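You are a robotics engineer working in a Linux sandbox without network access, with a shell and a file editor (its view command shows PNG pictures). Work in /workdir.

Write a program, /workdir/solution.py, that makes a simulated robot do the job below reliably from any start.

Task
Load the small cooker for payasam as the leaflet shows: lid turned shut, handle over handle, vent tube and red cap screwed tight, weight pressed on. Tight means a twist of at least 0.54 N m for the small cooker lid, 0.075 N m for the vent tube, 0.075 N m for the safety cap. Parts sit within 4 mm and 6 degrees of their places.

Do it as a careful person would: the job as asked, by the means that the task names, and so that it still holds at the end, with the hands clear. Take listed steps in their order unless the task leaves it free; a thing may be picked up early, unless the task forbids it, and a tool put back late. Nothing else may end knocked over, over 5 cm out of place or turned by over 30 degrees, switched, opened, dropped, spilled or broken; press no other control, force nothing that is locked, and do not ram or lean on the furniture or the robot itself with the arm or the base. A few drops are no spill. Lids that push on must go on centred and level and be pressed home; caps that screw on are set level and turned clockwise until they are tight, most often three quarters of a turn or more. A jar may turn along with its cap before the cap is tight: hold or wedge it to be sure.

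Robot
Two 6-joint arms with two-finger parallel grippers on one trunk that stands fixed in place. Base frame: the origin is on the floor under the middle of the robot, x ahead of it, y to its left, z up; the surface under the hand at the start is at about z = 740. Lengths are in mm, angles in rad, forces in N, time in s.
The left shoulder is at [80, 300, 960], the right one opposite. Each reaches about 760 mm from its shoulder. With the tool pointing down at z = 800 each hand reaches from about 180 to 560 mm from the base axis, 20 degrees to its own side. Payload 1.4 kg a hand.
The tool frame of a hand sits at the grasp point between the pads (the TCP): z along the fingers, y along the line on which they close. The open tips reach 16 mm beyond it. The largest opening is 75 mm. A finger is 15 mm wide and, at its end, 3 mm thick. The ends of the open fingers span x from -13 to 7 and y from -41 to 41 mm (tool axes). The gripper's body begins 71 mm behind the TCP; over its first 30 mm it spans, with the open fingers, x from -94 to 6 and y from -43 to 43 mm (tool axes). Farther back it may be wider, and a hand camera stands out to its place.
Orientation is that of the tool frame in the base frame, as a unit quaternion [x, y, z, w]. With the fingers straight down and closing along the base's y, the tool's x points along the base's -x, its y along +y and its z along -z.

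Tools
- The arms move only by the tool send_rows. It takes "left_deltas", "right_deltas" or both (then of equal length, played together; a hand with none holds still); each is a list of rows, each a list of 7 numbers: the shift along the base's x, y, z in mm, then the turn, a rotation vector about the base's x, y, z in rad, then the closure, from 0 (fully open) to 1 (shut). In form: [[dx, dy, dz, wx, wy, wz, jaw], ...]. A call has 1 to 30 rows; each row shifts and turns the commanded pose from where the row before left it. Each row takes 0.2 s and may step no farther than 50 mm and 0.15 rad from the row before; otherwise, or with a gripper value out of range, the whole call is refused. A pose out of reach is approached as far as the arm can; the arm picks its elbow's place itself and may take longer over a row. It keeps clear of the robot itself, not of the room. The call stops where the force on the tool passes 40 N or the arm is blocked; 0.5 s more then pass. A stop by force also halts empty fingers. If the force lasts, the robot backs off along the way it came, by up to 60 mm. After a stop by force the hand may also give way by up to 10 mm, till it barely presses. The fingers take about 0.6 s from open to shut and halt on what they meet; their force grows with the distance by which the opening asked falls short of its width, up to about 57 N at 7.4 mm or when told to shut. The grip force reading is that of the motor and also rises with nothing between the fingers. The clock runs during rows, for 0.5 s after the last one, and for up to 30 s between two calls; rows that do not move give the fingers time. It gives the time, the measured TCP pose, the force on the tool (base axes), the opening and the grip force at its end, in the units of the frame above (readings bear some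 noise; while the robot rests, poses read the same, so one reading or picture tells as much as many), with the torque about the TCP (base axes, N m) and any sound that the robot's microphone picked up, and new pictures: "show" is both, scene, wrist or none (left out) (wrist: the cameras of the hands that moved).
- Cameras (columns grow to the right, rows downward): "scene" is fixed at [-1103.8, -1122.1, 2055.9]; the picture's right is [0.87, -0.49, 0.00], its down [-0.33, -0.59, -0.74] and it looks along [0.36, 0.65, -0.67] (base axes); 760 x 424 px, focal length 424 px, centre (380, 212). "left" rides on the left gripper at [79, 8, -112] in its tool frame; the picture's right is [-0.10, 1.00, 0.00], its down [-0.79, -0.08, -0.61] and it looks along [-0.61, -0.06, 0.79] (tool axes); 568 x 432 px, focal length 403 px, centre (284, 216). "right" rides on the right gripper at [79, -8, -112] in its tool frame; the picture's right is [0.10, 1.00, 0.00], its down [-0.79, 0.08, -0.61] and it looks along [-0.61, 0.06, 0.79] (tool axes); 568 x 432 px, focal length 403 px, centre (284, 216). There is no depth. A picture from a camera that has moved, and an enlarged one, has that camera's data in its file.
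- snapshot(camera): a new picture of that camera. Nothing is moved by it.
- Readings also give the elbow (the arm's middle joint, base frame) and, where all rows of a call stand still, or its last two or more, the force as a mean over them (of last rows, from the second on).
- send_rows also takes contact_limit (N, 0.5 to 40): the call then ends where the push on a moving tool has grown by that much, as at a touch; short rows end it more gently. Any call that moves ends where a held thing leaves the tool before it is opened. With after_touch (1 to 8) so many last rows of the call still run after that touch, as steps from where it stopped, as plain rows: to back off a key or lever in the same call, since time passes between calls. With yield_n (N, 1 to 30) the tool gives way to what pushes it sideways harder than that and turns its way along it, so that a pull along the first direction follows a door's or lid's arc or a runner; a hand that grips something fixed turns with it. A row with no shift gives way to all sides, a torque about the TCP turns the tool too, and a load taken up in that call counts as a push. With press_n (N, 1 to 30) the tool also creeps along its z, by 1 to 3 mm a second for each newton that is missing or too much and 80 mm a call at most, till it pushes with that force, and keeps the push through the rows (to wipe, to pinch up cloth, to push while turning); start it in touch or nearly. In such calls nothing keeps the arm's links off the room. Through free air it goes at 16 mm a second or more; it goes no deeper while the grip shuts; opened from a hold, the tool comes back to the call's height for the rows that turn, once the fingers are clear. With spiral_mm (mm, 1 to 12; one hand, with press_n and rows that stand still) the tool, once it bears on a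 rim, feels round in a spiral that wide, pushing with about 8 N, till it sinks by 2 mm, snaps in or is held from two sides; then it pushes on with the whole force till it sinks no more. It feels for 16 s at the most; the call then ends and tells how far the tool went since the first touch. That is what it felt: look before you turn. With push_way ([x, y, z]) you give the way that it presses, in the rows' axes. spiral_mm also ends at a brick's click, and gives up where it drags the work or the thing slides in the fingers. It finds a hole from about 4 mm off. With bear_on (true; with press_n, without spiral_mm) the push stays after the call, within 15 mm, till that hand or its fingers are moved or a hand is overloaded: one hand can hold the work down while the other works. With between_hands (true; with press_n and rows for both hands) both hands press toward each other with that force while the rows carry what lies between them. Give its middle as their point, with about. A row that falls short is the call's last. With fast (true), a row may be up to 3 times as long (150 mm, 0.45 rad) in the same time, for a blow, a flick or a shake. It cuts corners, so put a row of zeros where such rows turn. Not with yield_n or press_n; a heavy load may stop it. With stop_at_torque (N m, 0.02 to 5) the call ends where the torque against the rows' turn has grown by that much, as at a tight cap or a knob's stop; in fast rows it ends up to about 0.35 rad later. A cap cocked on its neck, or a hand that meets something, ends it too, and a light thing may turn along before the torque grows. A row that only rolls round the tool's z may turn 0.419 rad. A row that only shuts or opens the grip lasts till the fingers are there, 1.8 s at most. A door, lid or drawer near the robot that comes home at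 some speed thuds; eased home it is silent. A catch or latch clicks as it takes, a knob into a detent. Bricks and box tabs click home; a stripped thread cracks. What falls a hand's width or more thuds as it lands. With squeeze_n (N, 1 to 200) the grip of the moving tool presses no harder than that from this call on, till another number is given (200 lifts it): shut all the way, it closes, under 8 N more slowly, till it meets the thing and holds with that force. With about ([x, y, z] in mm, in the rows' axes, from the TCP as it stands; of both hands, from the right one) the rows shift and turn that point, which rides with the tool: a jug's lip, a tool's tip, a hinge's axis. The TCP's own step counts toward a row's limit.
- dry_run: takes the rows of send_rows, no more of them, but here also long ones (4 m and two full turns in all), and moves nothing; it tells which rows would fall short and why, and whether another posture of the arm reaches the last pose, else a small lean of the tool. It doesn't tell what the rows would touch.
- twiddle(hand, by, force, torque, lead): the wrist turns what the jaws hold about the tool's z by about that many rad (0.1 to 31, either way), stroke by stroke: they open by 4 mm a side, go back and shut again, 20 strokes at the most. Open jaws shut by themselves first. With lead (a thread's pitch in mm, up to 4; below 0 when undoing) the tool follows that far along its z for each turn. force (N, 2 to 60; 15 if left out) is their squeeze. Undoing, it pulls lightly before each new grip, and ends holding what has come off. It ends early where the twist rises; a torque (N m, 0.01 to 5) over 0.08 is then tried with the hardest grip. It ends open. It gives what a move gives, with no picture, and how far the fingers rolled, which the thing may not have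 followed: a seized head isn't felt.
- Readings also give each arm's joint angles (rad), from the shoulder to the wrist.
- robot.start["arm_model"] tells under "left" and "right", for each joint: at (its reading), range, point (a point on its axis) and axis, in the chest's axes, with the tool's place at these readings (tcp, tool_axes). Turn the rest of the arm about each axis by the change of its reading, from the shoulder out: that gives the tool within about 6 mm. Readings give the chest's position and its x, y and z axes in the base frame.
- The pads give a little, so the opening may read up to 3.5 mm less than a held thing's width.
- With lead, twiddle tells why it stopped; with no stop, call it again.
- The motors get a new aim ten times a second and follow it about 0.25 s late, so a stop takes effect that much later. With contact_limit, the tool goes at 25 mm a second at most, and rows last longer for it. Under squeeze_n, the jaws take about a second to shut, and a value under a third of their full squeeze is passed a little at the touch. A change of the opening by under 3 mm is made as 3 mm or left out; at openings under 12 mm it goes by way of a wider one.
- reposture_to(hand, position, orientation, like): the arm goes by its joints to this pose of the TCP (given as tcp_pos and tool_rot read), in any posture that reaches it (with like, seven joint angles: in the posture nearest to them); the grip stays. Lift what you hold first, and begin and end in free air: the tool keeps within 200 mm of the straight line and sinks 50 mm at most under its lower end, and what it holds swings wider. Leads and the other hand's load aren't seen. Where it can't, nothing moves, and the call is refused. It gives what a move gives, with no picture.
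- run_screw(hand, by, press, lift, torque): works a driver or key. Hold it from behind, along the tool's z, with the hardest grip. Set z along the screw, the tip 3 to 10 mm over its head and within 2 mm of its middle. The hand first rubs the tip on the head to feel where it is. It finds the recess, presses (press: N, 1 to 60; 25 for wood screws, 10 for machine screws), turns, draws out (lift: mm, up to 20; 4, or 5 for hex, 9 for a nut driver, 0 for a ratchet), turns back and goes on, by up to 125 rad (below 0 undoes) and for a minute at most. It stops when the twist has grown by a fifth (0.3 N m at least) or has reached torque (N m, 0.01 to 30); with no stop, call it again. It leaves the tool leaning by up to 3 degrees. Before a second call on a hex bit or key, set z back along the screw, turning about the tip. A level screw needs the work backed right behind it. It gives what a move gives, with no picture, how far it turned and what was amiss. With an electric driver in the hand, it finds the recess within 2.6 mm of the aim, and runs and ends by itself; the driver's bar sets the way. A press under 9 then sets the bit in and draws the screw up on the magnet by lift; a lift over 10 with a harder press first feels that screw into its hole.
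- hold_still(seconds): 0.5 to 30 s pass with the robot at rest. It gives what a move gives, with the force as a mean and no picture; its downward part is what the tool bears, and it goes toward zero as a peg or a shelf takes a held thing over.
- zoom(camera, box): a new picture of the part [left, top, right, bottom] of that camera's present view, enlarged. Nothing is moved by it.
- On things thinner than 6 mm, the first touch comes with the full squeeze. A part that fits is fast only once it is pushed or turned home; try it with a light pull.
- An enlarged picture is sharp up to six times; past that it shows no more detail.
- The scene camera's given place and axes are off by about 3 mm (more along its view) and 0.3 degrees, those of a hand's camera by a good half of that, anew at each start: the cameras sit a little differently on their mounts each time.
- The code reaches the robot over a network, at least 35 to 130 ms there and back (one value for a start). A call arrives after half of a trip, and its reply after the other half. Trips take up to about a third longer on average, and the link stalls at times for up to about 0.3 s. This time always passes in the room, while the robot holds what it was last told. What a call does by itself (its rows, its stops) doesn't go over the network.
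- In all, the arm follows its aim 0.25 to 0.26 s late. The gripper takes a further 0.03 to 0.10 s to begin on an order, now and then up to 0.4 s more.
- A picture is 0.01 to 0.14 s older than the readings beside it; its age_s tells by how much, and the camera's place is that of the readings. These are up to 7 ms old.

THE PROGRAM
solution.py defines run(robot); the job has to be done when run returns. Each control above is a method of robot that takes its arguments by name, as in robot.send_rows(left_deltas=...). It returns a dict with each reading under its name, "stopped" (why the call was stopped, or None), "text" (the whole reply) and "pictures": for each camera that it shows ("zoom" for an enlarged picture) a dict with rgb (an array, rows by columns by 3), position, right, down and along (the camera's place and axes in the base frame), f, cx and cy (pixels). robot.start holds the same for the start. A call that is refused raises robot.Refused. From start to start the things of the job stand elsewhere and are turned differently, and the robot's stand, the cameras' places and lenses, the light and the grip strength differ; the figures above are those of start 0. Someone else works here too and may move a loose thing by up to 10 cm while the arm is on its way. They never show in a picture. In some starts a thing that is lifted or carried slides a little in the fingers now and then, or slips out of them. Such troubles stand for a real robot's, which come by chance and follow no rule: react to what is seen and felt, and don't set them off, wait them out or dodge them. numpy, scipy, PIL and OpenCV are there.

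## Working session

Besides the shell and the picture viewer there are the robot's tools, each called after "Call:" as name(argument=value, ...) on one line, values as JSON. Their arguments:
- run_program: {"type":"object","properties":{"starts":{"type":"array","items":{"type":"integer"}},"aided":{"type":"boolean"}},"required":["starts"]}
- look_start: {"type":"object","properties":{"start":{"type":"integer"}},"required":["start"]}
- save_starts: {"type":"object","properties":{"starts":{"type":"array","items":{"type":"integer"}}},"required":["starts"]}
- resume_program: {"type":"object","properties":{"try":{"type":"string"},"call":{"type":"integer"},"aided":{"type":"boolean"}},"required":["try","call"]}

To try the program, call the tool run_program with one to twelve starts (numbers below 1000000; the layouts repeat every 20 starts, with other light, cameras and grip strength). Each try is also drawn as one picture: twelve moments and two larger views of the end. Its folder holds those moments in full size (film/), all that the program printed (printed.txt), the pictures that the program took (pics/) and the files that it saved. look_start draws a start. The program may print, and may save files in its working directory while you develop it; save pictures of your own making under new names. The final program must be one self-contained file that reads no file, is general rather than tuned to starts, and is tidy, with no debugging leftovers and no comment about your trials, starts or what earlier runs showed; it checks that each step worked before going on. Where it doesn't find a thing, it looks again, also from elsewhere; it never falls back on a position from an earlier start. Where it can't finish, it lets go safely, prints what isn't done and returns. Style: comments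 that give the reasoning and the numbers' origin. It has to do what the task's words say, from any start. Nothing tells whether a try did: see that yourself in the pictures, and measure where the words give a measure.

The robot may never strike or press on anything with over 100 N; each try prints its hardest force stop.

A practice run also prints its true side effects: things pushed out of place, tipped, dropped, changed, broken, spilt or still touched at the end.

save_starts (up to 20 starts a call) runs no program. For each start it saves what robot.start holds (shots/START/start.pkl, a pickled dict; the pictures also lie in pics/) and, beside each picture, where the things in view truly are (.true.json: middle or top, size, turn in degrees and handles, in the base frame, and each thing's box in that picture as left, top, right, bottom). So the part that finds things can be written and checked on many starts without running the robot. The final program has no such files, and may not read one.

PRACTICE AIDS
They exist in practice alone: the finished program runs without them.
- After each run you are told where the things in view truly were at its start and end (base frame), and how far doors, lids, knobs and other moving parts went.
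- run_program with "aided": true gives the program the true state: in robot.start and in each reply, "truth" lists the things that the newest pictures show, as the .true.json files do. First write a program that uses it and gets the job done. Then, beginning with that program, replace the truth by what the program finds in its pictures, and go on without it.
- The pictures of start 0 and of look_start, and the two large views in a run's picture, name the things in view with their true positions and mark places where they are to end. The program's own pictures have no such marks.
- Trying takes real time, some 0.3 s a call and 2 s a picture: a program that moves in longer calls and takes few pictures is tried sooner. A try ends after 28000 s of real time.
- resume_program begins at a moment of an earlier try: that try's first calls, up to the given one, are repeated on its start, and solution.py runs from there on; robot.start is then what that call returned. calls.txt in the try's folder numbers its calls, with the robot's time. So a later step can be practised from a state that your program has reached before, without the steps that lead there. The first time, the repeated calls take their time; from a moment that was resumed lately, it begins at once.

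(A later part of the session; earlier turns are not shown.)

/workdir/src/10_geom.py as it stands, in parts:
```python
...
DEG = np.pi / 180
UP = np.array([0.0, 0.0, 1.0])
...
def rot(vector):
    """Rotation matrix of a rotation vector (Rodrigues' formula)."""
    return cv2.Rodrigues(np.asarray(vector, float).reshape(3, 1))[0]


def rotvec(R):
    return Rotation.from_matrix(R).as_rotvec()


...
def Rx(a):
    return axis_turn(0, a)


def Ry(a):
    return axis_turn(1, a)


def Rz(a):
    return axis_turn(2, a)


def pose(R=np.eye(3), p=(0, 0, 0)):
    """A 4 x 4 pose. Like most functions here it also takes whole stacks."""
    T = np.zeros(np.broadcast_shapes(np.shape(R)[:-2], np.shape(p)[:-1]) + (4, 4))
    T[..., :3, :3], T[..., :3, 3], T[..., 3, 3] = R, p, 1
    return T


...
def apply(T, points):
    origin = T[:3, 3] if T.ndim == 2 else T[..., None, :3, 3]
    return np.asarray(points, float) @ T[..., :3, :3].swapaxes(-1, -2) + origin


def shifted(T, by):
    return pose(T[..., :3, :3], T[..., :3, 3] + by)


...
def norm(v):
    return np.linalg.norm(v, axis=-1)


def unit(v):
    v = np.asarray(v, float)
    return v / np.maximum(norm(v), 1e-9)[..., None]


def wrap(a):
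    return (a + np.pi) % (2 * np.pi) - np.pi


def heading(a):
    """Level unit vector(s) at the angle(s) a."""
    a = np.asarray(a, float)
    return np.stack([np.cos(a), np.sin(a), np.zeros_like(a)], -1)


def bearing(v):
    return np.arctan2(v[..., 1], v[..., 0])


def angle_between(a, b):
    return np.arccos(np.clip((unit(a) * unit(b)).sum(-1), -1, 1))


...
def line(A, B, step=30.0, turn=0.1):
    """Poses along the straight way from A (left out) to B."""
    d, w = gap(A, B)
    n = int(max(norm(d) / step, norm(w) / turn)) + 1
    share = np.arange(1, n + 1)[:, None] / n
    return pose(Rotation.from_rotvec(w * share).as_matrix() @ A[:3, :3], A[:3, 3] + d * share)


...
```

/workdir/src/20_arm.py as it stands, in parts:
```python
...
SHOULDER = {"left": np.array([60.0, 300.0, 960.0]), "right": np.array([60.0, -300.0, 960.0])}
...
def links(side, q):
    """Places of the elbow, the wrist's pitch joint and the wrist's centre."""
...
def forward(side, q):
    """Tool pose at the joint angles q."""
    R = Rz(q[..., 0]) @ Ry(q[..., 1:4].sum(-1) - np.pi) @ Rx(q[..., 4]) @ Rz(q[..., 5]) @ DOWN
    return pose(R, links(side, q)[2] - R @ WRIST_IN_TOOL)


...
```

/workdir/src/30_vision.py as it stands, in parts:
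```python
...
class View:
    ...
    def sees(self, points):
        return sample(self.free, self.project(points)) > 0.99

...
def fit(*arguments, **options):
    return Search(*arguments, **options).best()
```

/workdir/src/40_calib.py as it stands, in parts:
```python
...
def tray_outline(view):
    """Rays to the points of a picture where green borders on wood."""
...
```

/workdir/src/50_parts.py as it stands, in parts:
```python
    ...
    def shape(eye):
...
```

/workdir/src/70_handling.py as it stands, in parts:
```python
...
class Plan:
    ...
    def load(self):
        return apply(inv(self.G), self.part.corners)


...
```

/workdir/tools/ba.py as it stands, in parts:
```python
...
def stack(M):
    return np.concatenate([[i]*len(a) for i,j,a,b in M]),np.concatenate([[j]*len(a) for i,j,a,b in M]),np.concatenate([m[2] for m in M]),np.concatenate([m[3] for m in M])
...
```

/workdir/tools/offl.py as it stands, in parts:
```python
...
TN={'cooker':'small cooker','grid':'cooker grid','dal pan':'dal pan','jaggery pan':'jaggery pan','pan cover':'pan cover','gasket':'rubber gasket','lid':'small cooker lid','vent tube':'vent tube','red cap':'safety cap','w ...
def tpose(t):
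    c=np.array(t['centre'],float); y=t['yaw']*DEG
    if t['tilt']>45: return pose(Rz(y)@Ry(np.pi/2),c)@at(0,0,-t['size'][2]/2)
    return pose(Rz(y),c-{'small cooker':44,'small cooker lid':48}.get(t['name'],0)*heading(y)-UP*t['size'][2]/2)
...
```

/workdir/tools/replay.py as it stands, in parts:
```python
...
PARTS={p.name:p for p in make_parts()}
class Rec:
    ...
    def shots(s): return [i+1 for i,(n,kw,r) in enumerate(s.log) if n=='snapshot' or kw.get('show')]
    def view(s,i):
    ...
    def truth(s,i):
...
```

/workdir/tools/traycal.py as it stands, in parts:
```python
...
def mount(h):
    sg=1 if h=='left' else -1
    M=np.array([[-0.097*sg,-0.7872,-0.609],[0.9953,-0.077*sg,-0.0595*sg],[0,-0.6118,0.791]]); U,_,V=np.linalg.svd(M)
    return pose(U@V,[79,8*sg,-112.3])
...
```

```bash
cd /workdir && cat src/70_handling.py src/80_steps.py
```

```text
# ---------------------------------------------------------------- grasps

HOVER = 45.0       # from this far above a grasp the camera sees the part and the fingers touch nothing
FINGERTIP = 16.4
EMPTY = 0.4        # empty fingers shut to 0.0; the thinnest wall reads 0.8 or more


class Grasp:
    """A way to hold a part: the tool's pose G in the part's frame, and the width that the fingers close on.

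    The hand may come askew by a turn about the place it grips; closing, it brings the part round.
    """

    def __init__(self, G, width, spare=21.0, squeeze=200, cost=0.0, skew=(0, 0, 0)):
        self.G, self.width, self.opening, self.squeeze, self.cost = G, width, width + spare, squeeze, cost
        self.approach = turned(G, skew, apply(G, UP * 12))


def tilted(tilt, point, beyond):
    """The tool, tilted about its closing axis (degrees), with its fingertips that far beyond a point."""
    return pose(Ry(-tilt * DEG) @ DOWN, point) @ at(0.5, 0, beyond - FINGERTIP)


def pinches(radius, top, depth, width, tilts, leans=(0,), **options):
    """Grasps on a round wall from either side, with the fingers' lowest corner depth below its top."""
    grasps = []
    for tilt, lean, side in zip(*grid_of(tilts, leans, (1, -1))):
        R = Ry(-tilt * DEG) @ DOWN
        finger = hand_balls(width)[:, :3] @ R.T
        x, _, z = finger[finger[:, 2].argmin()]
        grasps.append(Grasp(pose(R, (3 - x, side * radius, top - depth - z)), width, cost=(tilt + 3 * lean) / 200,
                            skew=(side * lean * DEG, 0, 0), **options))
    return grasps


def handle_grasps(places, height):
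    """Grasps across a handle. Those with the camera facing the pot come first."""
    return [Grasp(pose(Rz(turn), (x, 0, height)) @ tilted(tilt, (0, 0, 0), 5.5), 30.0, cost=abs(tilt) / 100 + 0.2 * (turn == 0))
            for x, turn, tilt in zip(*grid_of(places, (0, np.pi), (-30, -15, 0, 10, 20, 30, 42)))]


def top_grasps(part, tips, tilts):
    """Grasps on a small part from above, with the fingertips that high over its underside."""
    return [Grasp(tilted(tilt, (0, 0, tips + 6), 6 - 0.05 * tilt), 2 * part.radius, 16, 20, tilt / 60) for tilt in tilts]


def side_grasps(part, height):
    """Grasps on a lying small part: across it at a height along its axis, or on its two ends."""
    grasps = []
    for beyond, skew in zip(*grid_of((7.4, 4.0), (0, 15, -15, 28, -28))):
        options = dict(spare=14 + 0.5 * abs(skew), squeeze=25, cost=abs(skew) / 40 + 0.15 * (beyond < 7))
        grasps += [Grasp(tilted(angle * side, (0, 0, height), beyond), 2 * part.radius, skew=(skew * DEG, 0, 0), **options)
                   for angle, side in zip(*grid_of(np.arange(45, 136, 7.5), (1, -1)))]
        for side in (1, -1):
            G = pose(Rx(side * np.pi / 2), UP * part.height / 2) @ tilted(0, (0, 0, 0), beyond)
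            grasps.append(Grasp(G, part.height, skew=(0, skew * DEG, 0), **options))
    return grasps


class Plan:
    """Which hand takes a part with which grasp, and the tool's poses at the pick and at the place."""

    def __init__(self, part, hand, grasp, pick, place, good):
        self.part, self.hand, self.grasp, self.pick, self.place, self.good = part, hand, grasp, pick, place, good
        self.G = grasp.G  # how the part really hangs in the fingers, once that has been seen

    @property
    def load(self):
        return apply(inv(self.G), self.part.corners)


def best_descent(hand, poses, rise, things, opening, need=0.5, ample=8.0, costs=0.0):
    """The best of the tool poses to come straight down to from rise above, and how good it is."""
    good = np.full(len(poses), -np.inf)
    sensible = (poses[:, 2, 2] < -0.6) & (np.abs(poses[:, 2, 1]) < 0.45)
    if sensible.any():
        ways = np.stack([raised(poses[sensible], height) for height in np.linspace(0, rise, 2 + int(rise / 60))], 1)
        good[sensible] = merit(hand, ways, things, need, ample, opening=opening)
    good = good - costs
    return poses[good.argmax()], good.max()


def lower(hand, goal, step=4.0):
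    """Moves gently to goal unless something is in the way, and gives how far short it ends.

    The joints' friction can pass for a touch of 10 N, so such a stop is followed by a firmer try.
    """
    for limit in (10, 18):
        if not hand.move(goal, step, contact_limit=limit):
            break
    return norm(gap(hand.tool, goal)[0])


# ---------------------------------------------------------------- picking and placing

class Handler:
    """Takes parts up and sets them down."""

    def __init__(self, table):
        self.table, self.rig = table, table.rig
        self.held = None       # the plan whose part is in the hand
        self.failed = []       # tool poses at which a grasp has failed

    def plan(self, part, grasps, targets, rise=HOVER, need=0.5, riders=()):
        """The best plan to take a part to one of its target poses, or None.

        targets(hand, grasp) gives a stack of poses for the part and their costs; without it the part
        stays where it is. The hand comes down from rise above and keeps need mm off all other things.
        """
        things, picks, best = self.table.things(part, *riders), [], None
        for hand in self.rig.hands:
            for grasp in grasps:
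                poses = part.T @ (at()[None] if part.handled else SPIN) @ grasp.approach
                costs = grasp.cost + sum(0.5 * (np.abs((poses - T)[:, :3] * [20, 20, 20, 1]).max((1, 2)) < 8) for T in self.failed)
                if part.small:  # the fingers have to close level with the table
                    costs = costs + 4 * np.abs(poses[:, 2, 1])
                descent = (HOVER, things, grasp.opening, 0.5) if targets else (rise, things, grasp.opening, need)
                picks.append((*best_descent(hand, poses, *descent, 4 if part.small else 8, costs), hand, grasp))
        for pick, good, hand, grasp in sorted(picks, key=lambda option: -option[1]):
            if good == -np.inf or (best and good + 2 <= best.good):
                break
            if not targets:
                return Plan(part, hand, grasp, pick, pick, good)
            poses, costs = targets(hand, grasp)
            place, also = best_descent(hand, poses @ grasp.G, rise, things, grasp.width + 8, need, need + 10, costs)
            if good + 2 * also > (best.good if best else -np.inf):
                best = Plan(part, hand, grasp, pick, place, good + 2 * also)
        return best

    def reach_for(self, plan):
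        """Goes to the grasp and closes the fingers. It comes down only when two looks in a row agree."""
        hand, part = plan.hand, plan.part
        self.table.park(self.rig.other(hand))
        hand.open_to(plan.grasp.opening)
        self.failed.append(plan.pick)
        self.table.go(hand, raised(plan.pick, HOVER))
        relative, last = inv(part.T) @ plan.pick, None
        for _ in range(4):
            if not self.table.measure(part, hand.look(), 6.0 if last is None else 3.0):
                break
            plan.pick = part.T @ relative
            if last is not None and norm(plan.pick[:3, 3] - last) < 2.0:
                return self.close_on(plan)
            last = plan.pick[:3, 3]
            hand.move(raised(plan.pick, 24), 10)
            hand.settle(raised(plan.pick, 24), 1.0, 2)
        raise Trouble(f"the {part.name} is not where it was")

    def close_on(self, plan):
        hand, part, grasp = plan.hand, plan.part, plan.grasp
        if lower(hand, plan.pick) > 5 or hand.settle(plan.pick, 0.8, 2) > 3:
            raise Trouble(f"the fingers met something beside the {part.name}")
        if not max(EMPTY, grasp.width - 5) < hand.grip(grasp.squeeze) < grasp.width + 4:
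            raise Trouble(f"the fingers did not close on the {part.name} as they should")
        self.failed = self.failed[:-1]

    def fetch(self, plan):
        self.reach_for(plan)
        self.held, self.table.carried = plan, plan.part
        plan.hand.move(raised(plan.pick, HOVER), 8)
        self.check_grip()
        if not plan.part.small:
            self.regard(plan.hand.look())

    def check_grip(self):
        if self.held.hand.width < max(EMPTY, self.held.grasp.width - 6):
            raise Trouble(f"the {self.held.part.name} slipped out of the fingers")

    def regard(self, view):
        """Notes how the held part hangs: it droops from a pinch, and may have slid."""
        plan, part = self.held, self.held.part
        shifts, turns = ((1.5, 1.5, 1.5), (3, 3, 0)) if part.small else ((3, 3, 2), (5, 5, 3))
        for wider in (1, 2.5):
            found = fit(part.shape, [view], view.tool @ inv(plan.G), wider * np.array(shifts), wider * np.array(turns),
                        apply(view.tool, UP * 12), grain=0.25 if part.small else 0.5)
            if borne_out(found, 0.3):
                part.T, plan.G = found.T, inv(found.T) @ view.tool
                return
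        raise Trouble(f"the {part.name} does not hang in the fingers as it should")

    def carry(self, hand, goal):
        """Takes a hand, with the part that it may hold, to a tool pose. A pan has to stay level on the way."""
        if self.held is None:
            return self.table.go(hand, goal)
        part = self.held.part
        self.table.go(hand, goal, [part], self.held.load, self.held.G[2, :3] if part.face in ("yellow", "brown") else None)
        self.check_grip()

    def peek(self, hand, near):
        """Measures the cooker from a posture like the tool pose near, so that the arm errs alike in both.

        Right over the cooker the camera would look past it. So the hand stands back and aside
        until the cooker shows beside the fingers and their load.
        """
        table, cooker, load = self.table, self.table.cooker, self.held.load if self.held else None
        view = View(hand, hand.whole)  # only its geometry is used
        free = view.free.copy()
        if self.held:
            ahead = load[apply(inv(hand.mount), load)[:, 2] > 20]
            cv2.fillPoly(free, [cv2.convexHull(np.round(view.project(apply(view.tool, ahead))).astype(np.int32))], 0)
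        back, side, up, yaw = grid_of(np.arange(0, 201, 40.0), np.arange(-150, 151, 50.0), (0, 45, 90), np.arange(-60, 61, 20) * DEG)
        facing = bearing(near[:3, :3] @ hand.mount[:3, 2])
        poses = pose(Rz(yaw) @ near[:3, :3], near[:3, 3] + np.stack([-back, side, up], 1) @ Rz(facing).T)
        rim = apply(cooker.T, ring(87, COOKER_RIM, 12)[:, 0])
        share = sample(free, view.project(apply(view.tool @ inv(poses), rim))).mean(1)
        change = np.abs(hand.joints_for(poses) - hand.joints_for(near))[:, :5].sum(1)
        good = 3 * np.minimum(share, 0.8) - 0.4 * change - norm(poses[:, :3, 3] - near[:3, 3]) / 500
        best = np.argsort(-good)[:200]
        good = good[best] + 0.5 * merit(hand, poses[best, None], table.things(table.carried), 12, 25, load=load)
        if good.max() == -np.inf:
            raise Trouble("the hand finds no place to look at the cooker from")
        self.carry(hand, poses[best[good.argmax()]])
        view = hand.look()
        if self.held:
            self.regard(view)
        if not table.measure(cooker, view):
            raise Trouble("the cooker is not where it was")

    def set_down(self, goal, slack=7.0):
        """Lowers the held part to a tool pose and lets go."""
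        hand, part, grasp = self.held.hand, self.held.part, self.held.grasp
        if lower(hand, raised(goal, 12), 8) < slack:
            hand.settle(raised(goal, 12))
            self.check_grip()
            lower(hand, raised(goal, -1.5), 2)
        if norm(gap(hand.tool, goal)[0]) > slack:
            raise Trouble(f"the {part.name} met something on its way down")
        hand.open_to(hand.width + (14 if part.small or part.handled else 7))
        part.T, self.held, self.table.carried = goal @ inv(grasp.G), None, None

    def rise(self, hand, height=HOVER):
        hand.move(raised(hand.tool, 15), 4)
        hand.move(raised(hand.tool, height - 15), 12)

    def free_spot(self, hand, part):
        """A level place with room round it, at the distance from the shoulder where the hand is most agile."""
        places = MAP[::5, ::5].reshape(-1, 3)
        places = places[(np.abs(self.table.off_trays(places)) > part.radius + 20) & (inside(self.table.top, places) > part.radius + 30)]
        places = places + UP * self.table.floor(places)[:, None]
        others = [thing for thing in self.table.things(part, *self.table.furniture)]
        room = np.min([distance(thing.solids, thing.T, places + UP * z) for thing in others for z in (10, 95)], 0) - part.radius
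        away = places - SHOULDER[hand.side]
        good = np.minimum(room, 110) - 1000 * (room < 15) - 0.5 * np.abs(norm(away[:, :2]) - 370) - 0.1 * np.abs(away[:, 1])
        return places[good.argmax()]

    def shift(self, plan):
        """Carries out a plan that ends on the table."""
        if plan is None:
            raise Trouble("no hand can take the part where it lies")
        part = plan.part
        self.fetch(plan)
        self.carry(plan.hand, raised(plan.place, HOVER))
        self.set_down(plan.place)
        if part.small and part.T[2, 2] > 0.9:
            part.T = pose(p=[*part.place[:2], self.table.floor(part.place)])
        self.rise(plan.hand)

    def bring_closer(self, part, grasps):
        """Sets a part that lies awkwardly down again at a better place."""
        spots = {hand: self.free_spot(hand, part) for hand in self.rig.hands}
        self.shift(self.plan(part, grasps, lambda hand, grasp: (pose(p=spots[hand]) @ SPIN, 0.0)))

    def stand_up(self, part, height):
        """Turns a lying part upright, or failing that lays it down so that it can be stood up next.

        The hand can tilt by some 45 degrees, once at the pick and once at the place. The part may be
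        let go leaning by up to 20 degrees: it would topple only beyond 40.
        """
        spots = {hand: self.free_spot(hand, part) for hand in self.rig.hands}
        leans = np.array([0, 7, 14, 20])

        def upright(hand, grasp):
            side = np.sign(grasp.G[0, 2])
            leaning = [turned(at(), [0, side * lean * DEG, 0], np.array([side * part.radius, 0, 0])) for lean in leans]
            return np.concatenate([pose(p=spots[hand]) @ SPIN @ T for T in leaning]), np.repeat(leans / 60, len(SPIN))

        def top_toward_robot(hand, grasp):
            ways = bearing(spots[hand] - SHOULDER[hand.side]) + np.array([100, -100, 140, -140, 180]) * DEG
            poses = pose(Rz(ways) @ Ry(np.pi / 2), spots[hand] + UP * part.radius)[:, None] @ at(z=-part.height / 2) @ SPIN
            poses = poses.reshape(-1, 4, 4)
            return poses, 4 * np.abs((poses @ grasp.G)[:, 2, 1])

        grasps = side_grasps(part, height)
        square = [grasp for grasp in grasps if grasp.width < part.height and grasp.cost < 0.6 and grasp.G[2, 2] < -0.3]
        self.shift(self.plan(part, square, upright, 30) or self.plan(part, grasps, top_toward_robot, 30))

    def let_go(self):
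        """After trouble: puts back what is still held, and takes the hands up and away."""
        plan = self.held
        if plan and plan.hand.width > EMPTY:
            self.clear_off(plan.hand)
            self.carry(plan.hand, raised(plan.pick, HOVER))
            self.set_down(plan.pick, slack=HOVER)
        if plan:
            plan.part.T = plan.pick @ inv(plan.grasp.G)
        self.held = self.table.carried = None
        for hand in self.rig.hands:
            if hand.jaw == 1:
                hand.open_to(hand.width + 8)
            self.clear_off(hand)

    def clear_off(self, hand):
        """Lifts a hand straight up until it is free of everything."""
        way = raised(hand.tool, np.arange(0, 180, 8.0)[:, None])
        way = way[:1 + int(np.cumprod(hand.margin(way[1:]) > 0).sum())]
        free = clearance(hand, way, self.table.things(self.table.carried), load=self.held.load if self.held else None) > 20
        hand.follow(way[1:free.argmax() + 1 if free.any() else None])


# ---------------------------------------------------------------- the job

class Layer:
    """How a round part goes into or onto the cooker.

    seat is the height of its underside there, over the cooker's, and within how far off its axis it may
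    be left. The gripper's body fits into the pot only if the hand leans inward, and the part with it,
    by lean degrees. wall is where it is pinched: radius, top, depth and thickness. From there its far
    side droops by up to droop mm.
    """

    def __init__(self, seat, within, lean=0, wall=None, droop=0):
        self.seat, self.within, self.lean, self.wall = seat, within, lean, wall
        self.rise = max(30, COOKER_RIM + 15 + droop - seat)

    def grasps(self, tilts, leans=(0,), **options):
        if self.wall:
            return pinches(*self.wall, tilts, leans, **options)
        return [Grasp(tilted(tilt, (0, 0, 20), 7), 19.0, cost=tilt / 200, **options) for tilt in tilts]  # by the knob


PAN_WALL = (53.3, 36, 10.5, 3)
LAYERS = {"grid": Layer(4, 1.8, 13, (58.5, 18, 7.5, 3), 15), "dal pan": Layer(16, 1.8, 7, PAN_WALL, 5),
          "jaggery pan": Layer(47.5, 2.5, 3, PAN_WALL, 5), "pan cover": Layer(77, 2.5),
          "gasket": Layer(116, 2.5, 0, (77.5, 10.5, 5.5, 13), 20)}
LID_SEAT = 112.0
HANDLE_WAY = 140 * DEG  # the cooker's handle points between the arms, where the left one can bring the lid
THREAD_PITCH = 1.25


def strain(places):
    """How far the arms have to stretch to a cooker at the places. The right one needs more in hand, for the screws."""
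    return np.maximum(norm((places - SHOULDER["left"])[..., :2]) - 100, norm((places - SHOULDER["right"])[..., :2]))


class Job:
    """The steps of the job. Each can be begun again after trouble, and returns only when it sees its work done."""

    def __init__(self, robot):
        self.rig = Rig(robot)
        self.table = Table(self.rig)
        self.handler = Handler(self.table)
        self.cooker, *self.layers, self.lid, self.vent, self.cap, self.weight = self.table.parts

    # ------------------------------------------------------------ the cooker's place

    def station(self):
        """The best place that the cooker can slide to between the trays."""
        table, cooker = self.table, self.cooker
        places = cooker.place + np.stack(grid_of(np.arange(-250, 101, 5.0), np.arange(-150, 151, 5.0), 0), 1)
        way = cooker.place + (places - cooker.place) * np.linspace(0.2, 1, 5)[:, None, None]
        others = table.things(cooker, *table.loaded, *table.furniture)
        room = np.min([table.off_trays(way)] + [distance(thing.solids, thing.T, way + UP * 10) - 10 for thing in others], (0, 1))
        # The pot's radius is 78 mm. It stays wholly on the table, its handle clear of the robot.
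        free = (room > min(88, table.off_trays(cooker.place))) & (inside(table.top, places) > 80) & (places[:, 0] > 335)
        places = np.vstack([places[free], cooker.place])
        return places[(strain(places) + 0.15 * norm(places - cooker.place)).argmin()]

    def draw_near(self):
        """Slides the cooker by its handle to where both arms can work on it, and gives a view of it there."""
        table, handler, cooker = self.table, self.handler, self.cooker
        for _ in range(4):
            view = table.locate(cooker)
            goal = pose(Rz(HANDLE_WAY), self.station())
            turned_well = self.lid in table.loaded or abs(wrap(cooker.yaw - HANDLE_WAY)) < 15 * DEG
            if turned_well and strain(cooker.place) < max(410, strain(goal[:3, 3]) + 30) and cooker.place[0] > 310:
                return view
            way = line(pose(Rz(cooker.yaw), cooker.place), goal, 8.0, 0.04)
            others = table.things(cooker, *table.loaded)

            def ends(hand, grasp):
                """As far along the way as this hand and grasp get."""
                count = int(np.cumprod(merit(hand, (way @ grasp.G)[:, None], others, 5, opening=grasp.opening) > -np.inf).sum())
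                return way[max(count, 1) - 1][None], 3 * (1 - count / len(way)) if count else np.inf

            plan = handler.plan(cooker, handle_grasps((115, 140, 165), 102 if self.lid in table.loaded else 92), ends, riders=table.loaded)
            if plan is None:
                raise Trouble("no hand can take the cooker's handle")
            end = plan.place @ inv(plan.grasp.G)
            handler.reach_for(plan)
            start = pose(Rz(cooker.yaw), cooker.place)
            stopped = plan.hand.follow(line(start, end, 8.0, 0.04) @ inv(start) @ plan.hand.tool)
            table.put(cooker, plan.hand.tool @ inv(plan.pick) @ start)
            table.put(cooker, pose(Rz(cooker.yaw), [*cooker.place[:2], TABLE]))
            plan.hand.open_to(plan.grasp.opening)
            handler.rise(plan.hand)
            if stopped:
                raise Trouble("the cooker would not slide")
        raise Trouble("the cooker does not come to a good place")

    # ------------------------------------------------------------ grid, pans, cover and gasket

    def aim(self, part):
        """Where a layer's underside belongs. It nests in the layer below, so it goes halfway to that one's axis."""
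        aim = self.cooker.place + UP * LAYERS[part.name].seat
        index = self.layers.index(part)
        return aim + (0.5 * (self.layers[index - 1].place - aim) * [1, 1, 0] if 0 < index < 4 else 0)

    def put_in(self, part):
        """Takes a layer from the table to its seat."""
        handler, layer = self.handler, LAYERS[part.name]

        def seats(hand, grasp):
            side = np.sign(grasp.G[1, 3])
            return pose(p=self.aim(part)) @ SPIN @ turned(at(), [side * layer.lean * DEG, 0, 0], np.array([0, -side * 50.0, 0])), 0.0

        plan = handler.plan(part, layer.grasps((0, 10, 15, 20, 25, 30)), seats, layer.rise, need=-1)
        if plan is None:
            return handler.bring_closer(part, layer.grasps((0, 15, 30, 38, 45)))
        hand, relative = plan.hand, plan.place[:3, 3] - self.cooker.place
        handler.fetch(plan)
        handler.peek(hand, raised(plan.place, layer.rise))
        # The part droops from the pinch, but comes round again as its far side lands.
        meant, hanging = plan.place @ inv(plan.grasp.G), plan.place @ inv(plan.G)
        landed = turned(hanging, rotvec(swing(hanging[:3, 2], meant[:3, 2])), apply(plan.place, UP * 12))
        goal = pose(plan.place[:3, :3], self.cooker.place + relative - (landed - meant)[:3, 3])
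        handler.carry(hand, raised(goal, layer.rise))
        hand.settle(raised(goal, layer.rise), 1.0, 2)
        handler.set_down(goal)
        part.T = pose(p=self.aim(part))
        handler.rise(hand, layer.rise + 10)

    def inspect(self, part, view):
        """Notes a layer's pose in a view into the cooker, and tells whether it is there at all."""
        guess = pose(p=self.cooker.place + UP * LAYERS[part.name].seat)
        top = UP * part.circles[0][1]
        found = fit(part.shape, [view], guess, (4, 4, 2), (2, 2, 0), apply(guess, top), hidden_by([self.cooker]))
        there = borne_out(found) and (not part.face or face_of(view, apply(found.T, top - UP * 6)) == part.face)
        if there:
            part.T = found.T
        return there

    def nudge(self, part):
        """Takes a layer that sits off its place lightly by the wall and slides it there."""
        handler, layer = self.handler, LAYERS[part.name]
        way = (self.aim(part) - part.place) * [1, 1, 0]
        plan = handler.plan(part, layer.grasps((0, 15, 25), (0, 6, 12, 18), spare=10, squeeze=10), None, layer.rise, need=-1)
        if plan is None:
            raise Trouble(f"the {part.name} sits off its place and no hand can get at it")
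        hand, relative = plan.hand, plan.pick[:3, 3] - self.cooker.place
        self.table.park(self.rig.other(hand))
        hand.open_to(plan.grasp.opening)
        handler.peek(hand, raised(plan.pick, layer.rise))
        plan.pick = pose(plan.pick[:3, :3], self.cooker.place + relative)
        handler.carry(hand, raised(plan.pick, layer.rise))
        hand.settle(raised(plan.pick, layer.rise), 1.0, 2)
        lower(hand, raised(plan.pick, 15), 8)
        hand.settle(raised(plan.pick, 15))
        handler.failed.append(plan.pick)
        handler.close_on(plan)
        hand.settle(shifted(plan.pick, way), 0.5, 4)
        hand.open_to(hand.width + 7)
        handler.rise(hand, layer.rise + 10)

    def load(self, part):
        """Gets a layer into its place. The longer that takes, the nearer to the task's 4 mm it is let be."""
        nudges = 0
        for _ in range(8):
            if not self.inspect(part, self.draw_near()):
                self.table.locate(part)
                self.put_in(part)
                continue
            off = norm((part.place - self.aim(part))[:2])
            level = angle_between(part.T[:3, 2], UP) < 3 * DEG
            if level and off < min(3.5, LAYERS[part.name].within + 0.5 * nudges):
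                self.table.loaded.append(part)
                return
            self.nudge(part)
            nudges += 1
        raise Trouble(f"the {part.name} does not come to sit right")
```

```bash
cd /workdir && cat tools/offl.py | head -40 && cat > tools/cal5.py <<'E'
import sys; sys.path.insert(0,'/workdir/tools')
from replay import *
def collect(run):
    r=Rec(run); obs=[]; views=[]
    for k,c in enumerate(r.shots()):
        v=r.view(c); q=v.joints; tr=r.truth(c)
        # direction of last motion
        j=c-2
        while j>0 and 'left_tcp_pos' not in r.log[j][2]: j-=1
        j-=1
        while j>0 and 'left_tcp_pos' not in r.log[j][2]: j-=1
        r.rig.reply=r.log[j][2] if j>=0 else r.start; q0=v.hand.joints
        views.append((c,v.hand.side,q,q0,tray_outline(v),v.f))
        for n,p in PARTS.items():
            if p.small or TN[n] not in tr: continue
            t=tr[TN[n]]; T=tpose(t); m=apply(T,UP*p.circles[0][1])
            if t['tilt']>0 or T[2,3]>745.5 or v.sees(apply(T,p.shape(UP*300)[:,0])).mean()<0.5 or norm(m-v.eye)>420: continue
            F=fit(p.shape,[v],T,(6,6,5),(1.5,1.5,1.5*p.handled),m)
            if F.support>0.65: obs.append((c,v.hand.side,q,q0,n,inv(v.camera)@F.T,T,p.circles[0][1],F.support,v.camera))
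    tr=r.truth(40); return dict(obs=obs,views=views,cal=r.extra['cal'],trays=[[*tr[k]['centre'][:2],tr[k]['yaw']*DEG+np.pi/2] for k in('trayL','trayR')])
if __name__=='__main__':
    D={run:collect(run) for run in sys.argv[1:]}; pickle.dump(D,open('/tmp/cal5.pkl','wb'))
    for run,d in D.items(): print(run,len(d['views']),len(d['obs']))
E
time python3 tools/cal5.py 029_start0 029_start2
```

```text
import sys; sys.path.insert(0,'/workdir/tools')
from dev import *
exec(open('/workdir/exp/truths.py').read(),globals())
TN={'cooker':'small cooker','grid':'cooker grid','dal pan':'dal pan','jaggery pan':'jaggery pan','pan cover':'pan cover','gasket':'rubber gasket','lid':'small cooker lid','vent tube':'vent tube','red cap':'safety cap','weight':'whistle weight'}
def tpose(t):
    c=np.array(t['centre'],float); y=t['yaw']*DEG
    if t['tilt']>45: return pose(Rz(y)@Ry(np.pi/2),c)@at(0,0,-t['size'][2]/2)
    return pose(Rz(y),c-{'small cooker':44,'small cooker lid':48}.get(t['name'],0)*heading(y)-UP*t['size'][2]/2)
def offjob(n):
    st=pickle.load(open(f'/workdir/shots/{n}/start.pkl','rb')); J=Job(FakeRobot(st)); t=J.table
    d={x['name']:x for x in LAYOUTS[n]}
    for p in t.parts:
        if TN[p.name] in d: p.T=tpose(d[TN[p.name]])
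    tr=sorted([x for x in LAYOUTS[n] if x['name']=='green tray'],key=lambda x:-x['centre'][1])
    t.trays=np.array([[*x['centre'][:2],x['yaw']*DEG+np.pi/2] for x in tr])
    t.furniture=[Thing("tray", TRAY_SOLIDS, pose(Rz(yaw), (x, y, TABLE))) for x, y, yaw in t.trays]
    x0=t.trays[1][0]-185; t.top=np.array([[x0,-900],[x0+700,-900],[x0+700,650],[x0,650.]])
    if 'cooker leaflet' in d:
        l=d['cooker leaflet']; t.leaflet=Thing('leaflet',[Box((0,60),(-210,210),(0,328))],pose(Rz(l['yaw']*DEG+np.pi/2),[*l['centre'][:2],740])@at(-96)@pose(Ry(36*DEG)))
    return J
029_start0 111 106
029_start2 111 82
real	0m39.578s
user	0m38.569s
sys	0m1.299s
```

```bash
cd /workdir && cat > tools/cal6.py <<'E'
import sys; sys.path.insert(0,'/workdir/tools')
from replay import *
D=pickle.load(open('/tmp/cal5.pkl','rb'))
def axes(side,q):
    el,pi,wr=links(side,q); out=heading(q[0]); y=np.cross(UP,out); sh=SHOULDER[side]
    R4=Rz(q[0])@Ry(q[1:4].sum()-np.pi); R5=R4@Rx(q[4])
    return [(sh,UP),(sh+20*out,y),(el,y),(pi,y),(wr,R4[:,0]),(wr,R5[:,2])]
def torque(side,q,com=(-25,0,-110),m=(1.0,1.0,0.4,1.0)):
    A=axes(side,q); T=forward(side,q); el,pi,wr=links(side,q)
    M=[(1,m[0],(A[1][0]+el)/2),(2,m[1],(el+pi)/2),(3,m[2],wr),(5,m[3],apply(T,com))]
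    return np.array([sum(np.cross(p-a,[0,0,-9.81*mm])@z/1000 for k,mm,p in M if k>=j) for j,(a,z) in enumerate(A)])
def cam(side,q,mount,x): return shifted(forward(side,q+x[:6]*DEG),x[6:9])@mount@pose(rot(x[9:12]*DEG),x[12:15])
def err(C,o):
    c,s,q,q0,n,rel,T,h,sup,_=o; S=C@rel; m=apply(T,UP*h); e=apply(S,UP*h)-m; los=unit(m-C[:3,3]); u=unit(np.cross(los,UP)); v=np.cross(los,u)
    w=rotvec(S[:3,:3]@T[:3,:3].T)/DEG; k=np.sin(angle_between(los,-UP)); big=1 if n in('cooker','lid') else .6
    return np.array([e@u,e@v,e@los,w@u,w@np.cross(UP,u),w[2]]),np.array([1/.4,1/.4,big/1,big*k/.15,big*k/.15,(n in('cooker','lid'))/.3])
def lin(run,side):
    d=D[run]; cal=d['cal'][side=='right']; x0=np.r_[cal[0]/DEG,cal[1],np.zeros(6)]; out=[]
    for o in d['obs']:
        if o[1]!=side: continue
        f=lambda x:err(cam(side,o[2],cal[2],x),o)[0]; e,w=err(cam(side,o[2],cal[2],x0),o)
        J=np.stack([(f(x0+1e-3*np.eye(15)[i])-e)/1e-3 for i in range(15)],1); out.append((e,w,J,torque(side,o[2]),np.sign(o[2]-o[3]),o))
    return out
L={(r,s):lin(r,s) for r in D for s in('left','right')}
def solve(key,feat,pri,show=True,mp=(.2,.7)):
    A=np.array([np.hstack([J,feat(J,t,d,o)]) for e,w,J,t,d,o in L[key]]); E=np.array([l[0] for l in L[key]]); W=np.array([l[1] for l in L[key]])
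    P=np.r_[[2]*3,[4]*3,[5]*3,[mp[0]]*3,[mp[1]]*3,pri]; w=W.copy()
    for _ in range(8):
        H=np.einsum('nij,ni,nik->jk',A,w**2,A)+np.diag(P**-2.); x=-np.linalg.solve(H,np.einsum('nij,ni,ni->j',A,w**2,E)); r=E+A@x; w=W/np.sqrt(1+(r*W/2)**2)
    c=(4*np.log1p((r*W/2)**2)).sum()
    if show: print(key[0][-1],key[1][0],len(E),f'c{c:.0f}',(1.48*np.median(np.abs(r),0)).round(2)[:5],x[15:].round(2),'±',np.sqrt(np.diag(inv(H)))[15:].round(2) if show>1 else '')
    return x,r
if __name__=='__main__':
    print('tau range',np.array([l[3] for v in L.values() for l in v]).min(0),np.array([l[3] for v in L.values() for l in v]).max(0))
    for name,feat,pri in [('none',lambda J,t,d,o:np.zeros((6,0)),[]),('flex',lambda J,t,d,o:(J[:,:6]*t)[:,1:],[1]*5),
        ('play',lambda J,t,d,o:(J[:,:6]*np.tanh(t/.1))[:,1:],[1]*5),('dir',lambda J,t,d,o:J[:,:6]*d,[1]*6),
        ('gain',lambda J,t,d,o:J[:,:6]*o[2],[1]*6),
        ('flex+play',lambda J,t,d,o:np.hstack([(J[:,:6]*t)[:,1:],(J[:,:6]*np.tanh(t/.1))[:,3:]]),[1]*8),
        ('flex+dir',lambda J,t,d,o:np.hstack([(J[:,:6]*t)[:,1:],J[:,:6]*d]),[1]*11)]:
        print(name)
        for k in L: solve(k,feat,pri,2 if k==list(L)[0] else 1)
E
time python3 tools/cal6.py
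```

```text
tau range [ 0.    2.06  4.07 -0.34 -0.43 -0.07] [ 0.   11.29  5.39  0.7   0.37  0.07]
none
0 l 58 c716 [0.74 0.63 2.11 0.61 0.5 ] [] ± []
0 r 48 c424 [0.62 0.97 0.89 0.38 0.48] [] ± 
2 l 39 c411 [0.93 0.81 1.2  0.37 0.22] [] ± 
2 r 43 c331 [0.67 0.75 1.13 0.28 0.31] [] ± 
flex
0 l 58 c606 [0.86 0.9  1.73 0.49 0.48] [ 0.15  0.28  0.65  0.87 -1.35] ± [0.01 0.05 0.09 0.17 0.68]
0 r 48 c326 [0.49 0.59 1.04 0.47 0.5 ] [ 0.11  0.14  0.49  1.21 -0.4 ] ± 
2 l 39 c347 [0.7  0.84 1.01 0.3  0.23] [ 0.07  0.81 -0.29  1.01  0.23] ± 
2 r 43 c243 [0.45 0.64 0.92 0.33 0.19] [0.09 0.05 0.52 0.65 0.24] ± 
play
0 l 58 c658 [0.78 0.74 1.84 0.53 0.46] [ 0.06  0.06  0.31  0.05 -0.53] ± [0.89 0.89 0.03 0.03 0.1 ]
0 r 48 c413 [0.6  0.76 0.92 0.31 0.56] [-0.12  0.21  0.09  0.14 -0.2 ] ± 
2 l 39 c402 [0.9  0.74 1.25 0.36 0.21] [0.01 0.1  0.29 0.07 0.09] ± 
2 r 43 c321 [0.61 0.71 1.2  0.29 0.28] [-0.08  0.14  0.1   0.05  0.16] ± 
dir
0 l 58 c686 [0.95 0.68 1.75 0.64 0.62] [-0.08  0.01  0.   -0.02 -0.1   0.2 ] ± [0.01 0.01 0.01 0.01 0.02 0.04]
0 r 48 c385 [0.64 0.76 0.79 0.35 0.44] [-0.09 -0.03 -0.06  0.   -0.06 -0.16] ± 
2 l 39 c370 [0.72 0.61 0.8  0.33 0.23] [-0.11  0.    0.01  0.   -0.07 -0.01] ± 
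2 r 43 c281 [0.71 0.65 0.94 0.25 0.22] [-0.06  0.02 -0.06 -0.12 -0.02  0.17] ± 
gain
0 l 58 c596 [0.97 0.77 1.64 0.45 0.35] [ 0.52 -0.48 -1.34 -1.51 -0.08  0.18] ± [0.08 0.14 0.1  0.12 0.1  0.03]
0 r 48 c339 [0.6  0.58 0.85 0.56 0.41] [ 0.09  0.17 -0.47 -0.96 -0.45  0.01] ± 
2 l 39 c358 [1.26 0.89 1.21 0.33 0.2 ] [ 0.58 -0.4  -1.17 -1.29 -0.33 -0.03] ± 
2 r 43 c252 [0.44 0.6  0.75 0.29 0.17] [ 0.06  0.33 -0.17 -0.65 -0.15  0.15] ± 
flex+play
0 l 58 c584 [0.72 1.06 1.6  0.45 0.45] [ 0.13  0.35  0.14  1.11 -0.02  0.23 -0.04 -0.42] ± [0.01 0.05 0.13 0.27 0.99 0.04 0.05 0.15]
0 r 48 c323 [0.44 0.57 1.   0.46 0.45] [ 0.11  0.14  0.42  0.74 -0.05  0.02  0.11 -0.17] ± 
2 l 39 c342 [0.75 0.8  1.11 0.3  0.24] [ 0.06  0.82 -0.33  1.55  0.01  0.03 -0.13  0.14] ± 
2 r 43 c240 [0.55 0.51 0.9  0.32 0.19] [ 0.09  0.06  0.4   0.89  0.    0.04 -0.05  0.09] ± 
flex+dir
0 l 58 c564 [0.87 0.78 1.57 0.51 0.55] [ 0.13  0.35  0.52  0.99 -1.09 -0.09  0.01 -0.01  0.   -0.08  0.14] ± [0.01 0.05 0.09 0.18 0.73 0.01 0.01 0.01 0.01 0.02 0.04]
0 r 48 c305 [0.52 0.57 0.78 0.41 0.46] [ 0.09  0.14  0.48  1.31 -0.19 -0.06 -0.01 -0.    0.04 -0.03 -0.13] ± 
2 l 39 c309 [0.5  0.68 1.03 0.31 0.25] [ 0.04  0.84 -0.42  1.1   0.32 -0.11 -0.02 -0.01  0.01 -0.05 -0.  ] ± 
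2 r 43 c216 [0.39 0.44 0.81 0.27 0.18] [ 0.09  0.08  0.37  0.69 -0.28 -0.06 -0.01 -0.   -0.06 -0.01  0.04] ± 
real	0m1.357s
user	0m1.451s
sys	0m0.076s
```

```bash
cd /workdir && cat > /tmp/a.py <<'E'
import sys; sys.path.insert(0,'/workdir/tools')
from cal6 import *
import matplotlib; matplotlib.use('Agg'); import matplotlib.pyplot as plt
feat=lambda J,t,d,o:np.hstack([(J[:,:6]*t)[:,1:],J[:,:1]*d[0]]); pri=[1]*6
fig,ax=plt.subplots(6,4,figsize=(16,13))
for i,k in enumerate(L):
    x,r=solve(k,feat,pri); O=[l[5] for l in L[k]]
    print('   ',x[:15].round(1))
    az=np.array([wrap(bearing(o[9][:3,3]-o[6][:3,3])-bearing(o[6][:3,0]))/DEG for o in O])
    for n in sorted({o[4] for o in O}):
        m=np.array([o[4]==n for o in O]); print('  ',n,m.sum(),np.median(r[m],0).round(2))
        for j in range(6): ax[j,i].plot(az[m],r[m,j],'o',label=n)
    ax[0,i].legend(fontsize=7)
for j,n in enumerate('u v los tiltu tiltf yaw'.split()): ax[j,0].set_ylabel(n)
plt.tight_layout(); plt.savefig('pics/a.png',dpi=70)
E
python3 /tmp/a.py
```

```text
Traceback (most recent call last):
  File "/tmp/a.py", line 3, in <module>
    import matplotlib; matplotlib.use('Agg'); import matplotlib.pyplot as plt
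    ^^^^^^^^^^^^^^^^^
ModuleNotFoundError: No module named 'matplotlib'
```

```bash
cd /workdir && cat > tools/plot.py <<'E'
import numpy as np, cv2
COL=[(200,0,0),(0,0,220),(0,150,0),(0,140,255),(160,0,160),(0,0,0),(150,150,0)]
def panel(series,title='',w=300,h=150,ylim=None):
    im=np.full((h,w,3),255,np.uint8); X=np.concatenate([s[0] for s in series]); Y=np.concatenate([s[1] for s in series])
    x0,x1=X.min(),X.max()+1e-9; y0,y1=ylim or (Y.min(),Y.max()+1e-9)
    f=lambda x,y:(int(10+(w-20)*(x-x0)/(x1-x0)),int(h-8-(h-24)*(np.clip(y,y0,y1)-y0)/(y1-y0)))
    if y0<0<y1: cv2.line(im,f(x0,0),f(x1,0),(190,190,190))
    for k,(xs,ys) in enumerate(series):
        for x,y in zip(xs,ys): cv2.circle(im,f(x,y),2,COL[k%7],-1)
    cv2.putText(im,f'{title} x[{x0:.3g},{x1:.3g}] y[{y0:.2g},{y1:.2g}]',(3,11),0,0.36,(0,0,0)); cv2.rectangle(im,(0,0),(w-1,h-1),(120,120,120)); return im
def sheet(rows,f='/workdir/pics/a.png'): cv2.imwrite(f,np.vstack([np.hstack(r) for r in rows]))
E
cat > /tmp/a.py <<'E'
import sys; sys.path.insert(0,'/workdir/tools')
from cal6 import *
from plot import *
feat=lambda J,t,d,o:np.hstack([(J[:,:6]*t)[:,1:],J[:,:1]*d[0]]); pri=[1]*6
cols=[]
for i,k in enumerate(L):
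    x,r=solve(k,feat,pri); O=[l[5] for l in L[k]]
    print('   ',x[:15].round(1))
    az=np.array([wrap(bearing(o[9][:3,3]-o[6][:3,3])-bearing(o[6][:3,0]))/DEG for o in O]); ms=[]
    for n in sorted({o[4] for o in O}):
        m=np.array([o[4]==n for o in O]); print('  ',n,m.sum(),np.median(r[m],0).round(2)); ms.append(m)
    cols.append([panel([(az[m],r[m,j]) for m in ms],n,ylim=(-y,y)) for j,(n,y) in enumerate(zip('u v los tiltu tiltf yaw'.split(),(3,3,4,1.5,1.5,1.5)))])
sheet(list(zip(*cols)))
E
python3 /tmp/a.py
```

```text
0 l 58 c582 [0.78 0.87 1.77 0.49 0.54] [ 0.14  0.34  0.57  1.16 -1.79 -0.06] ± 
    [ 0.1 -1.3 -0.7 -0.6  0.5 -0.3  2.1 -3.3 -0.6  0.1  0.   0.1 -0.4  0.1 -1.3]
   cooker 31 [ 0.07 -0.25 -0.64  0.01 -0.34  0.02]
   dal pan 1 [-0.53 -0.64  0.71  0.41 -0.3   0.08]
   grid 8 [ 0.78  0.35  2.41 -0.21  0.29 -0.16]
   lid 5 [-0.33  0.55  0.08 -0.24  0.18 -0.7 ]
   pan cover 13 [-0.15  0.56  1.81  0.23  0.08 -0.16]
0 r 48 c319 [0.55 0.61 0.93 0.43 0.48] [ 0.1   0.14  0.44  1.3  -0.55 -0.04] ± 
    [-0.3 -1.7  0.3 -0.4 -0.   0.3  2.7  4.1 -0.9  0.1  0.  -0.1  0.4  0.9 -0.5]
   cooker 23 [ 0.01  0.03 -0.21  0.05  0.19  0.  ]
   dal pan 4 [ 0.58 -0.15 -0.86  0.08  0.08  0.07]
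   gasket 8 [-0.2  -0.24  0.84 -0.29 -0.55  0.08]
   grid 1 [-1.3  -1.69  2.06  0.12  0.66 -0.01]
   jaggery pan 11 [-0.08  0.2   1.06 -0.16 -0.06  0.03]
   pan cover 1 [-0.15 -1.85 -0.1   0.53  0.13  0.06]
2 l 39 c313 [0.53 0.71 0.87 0.33 0.24] [ 0.04  0.83 -0.4   1.18  0.23 -0.08] ± 
    [ 0.4 -0.3 -4.3  0.9  0.5 -0.2 -0.1 -3.6 -3.2  0.3  0.1  0.1 -0.2  0.4 -0.9]
   cooker 27 [ 0.01 -0.19  0.01  0.1  -0.12 -0.03]
   grid 7 [ 0.36  0.95  3.04 -0.41  0.23  0.34]
   lid 5 [-1.49  0.12  1.89  0.05  0.55 -0.3 ]
2 r 43 c228 [0.46 0.63 0.78 0.3  0.2 ] [ 0.08  0.06  0.5   0.77 -0.13 -0.06] ± 
    [ 0.2 -1.3  0.4 -0.2  0.   0.2  2.5 -1.8 -2.1  0.   0.   0.  -0.1  0.8 -0.5]
   cooker 21 [-0.13  0.11  0.13 -0.03 -0.01 -0.69]
   dal pan 5 [ 0.24  0.1  -0.49 -0.21  0.11  0.39]
   gasket 8 [-0.05 -0.48 -0.03 -0.41 -0.13  0.4 ]
   jaggery pan 9 [-0.04 -0.07  0.9  -0.12 -0.03  0.3 ]
```

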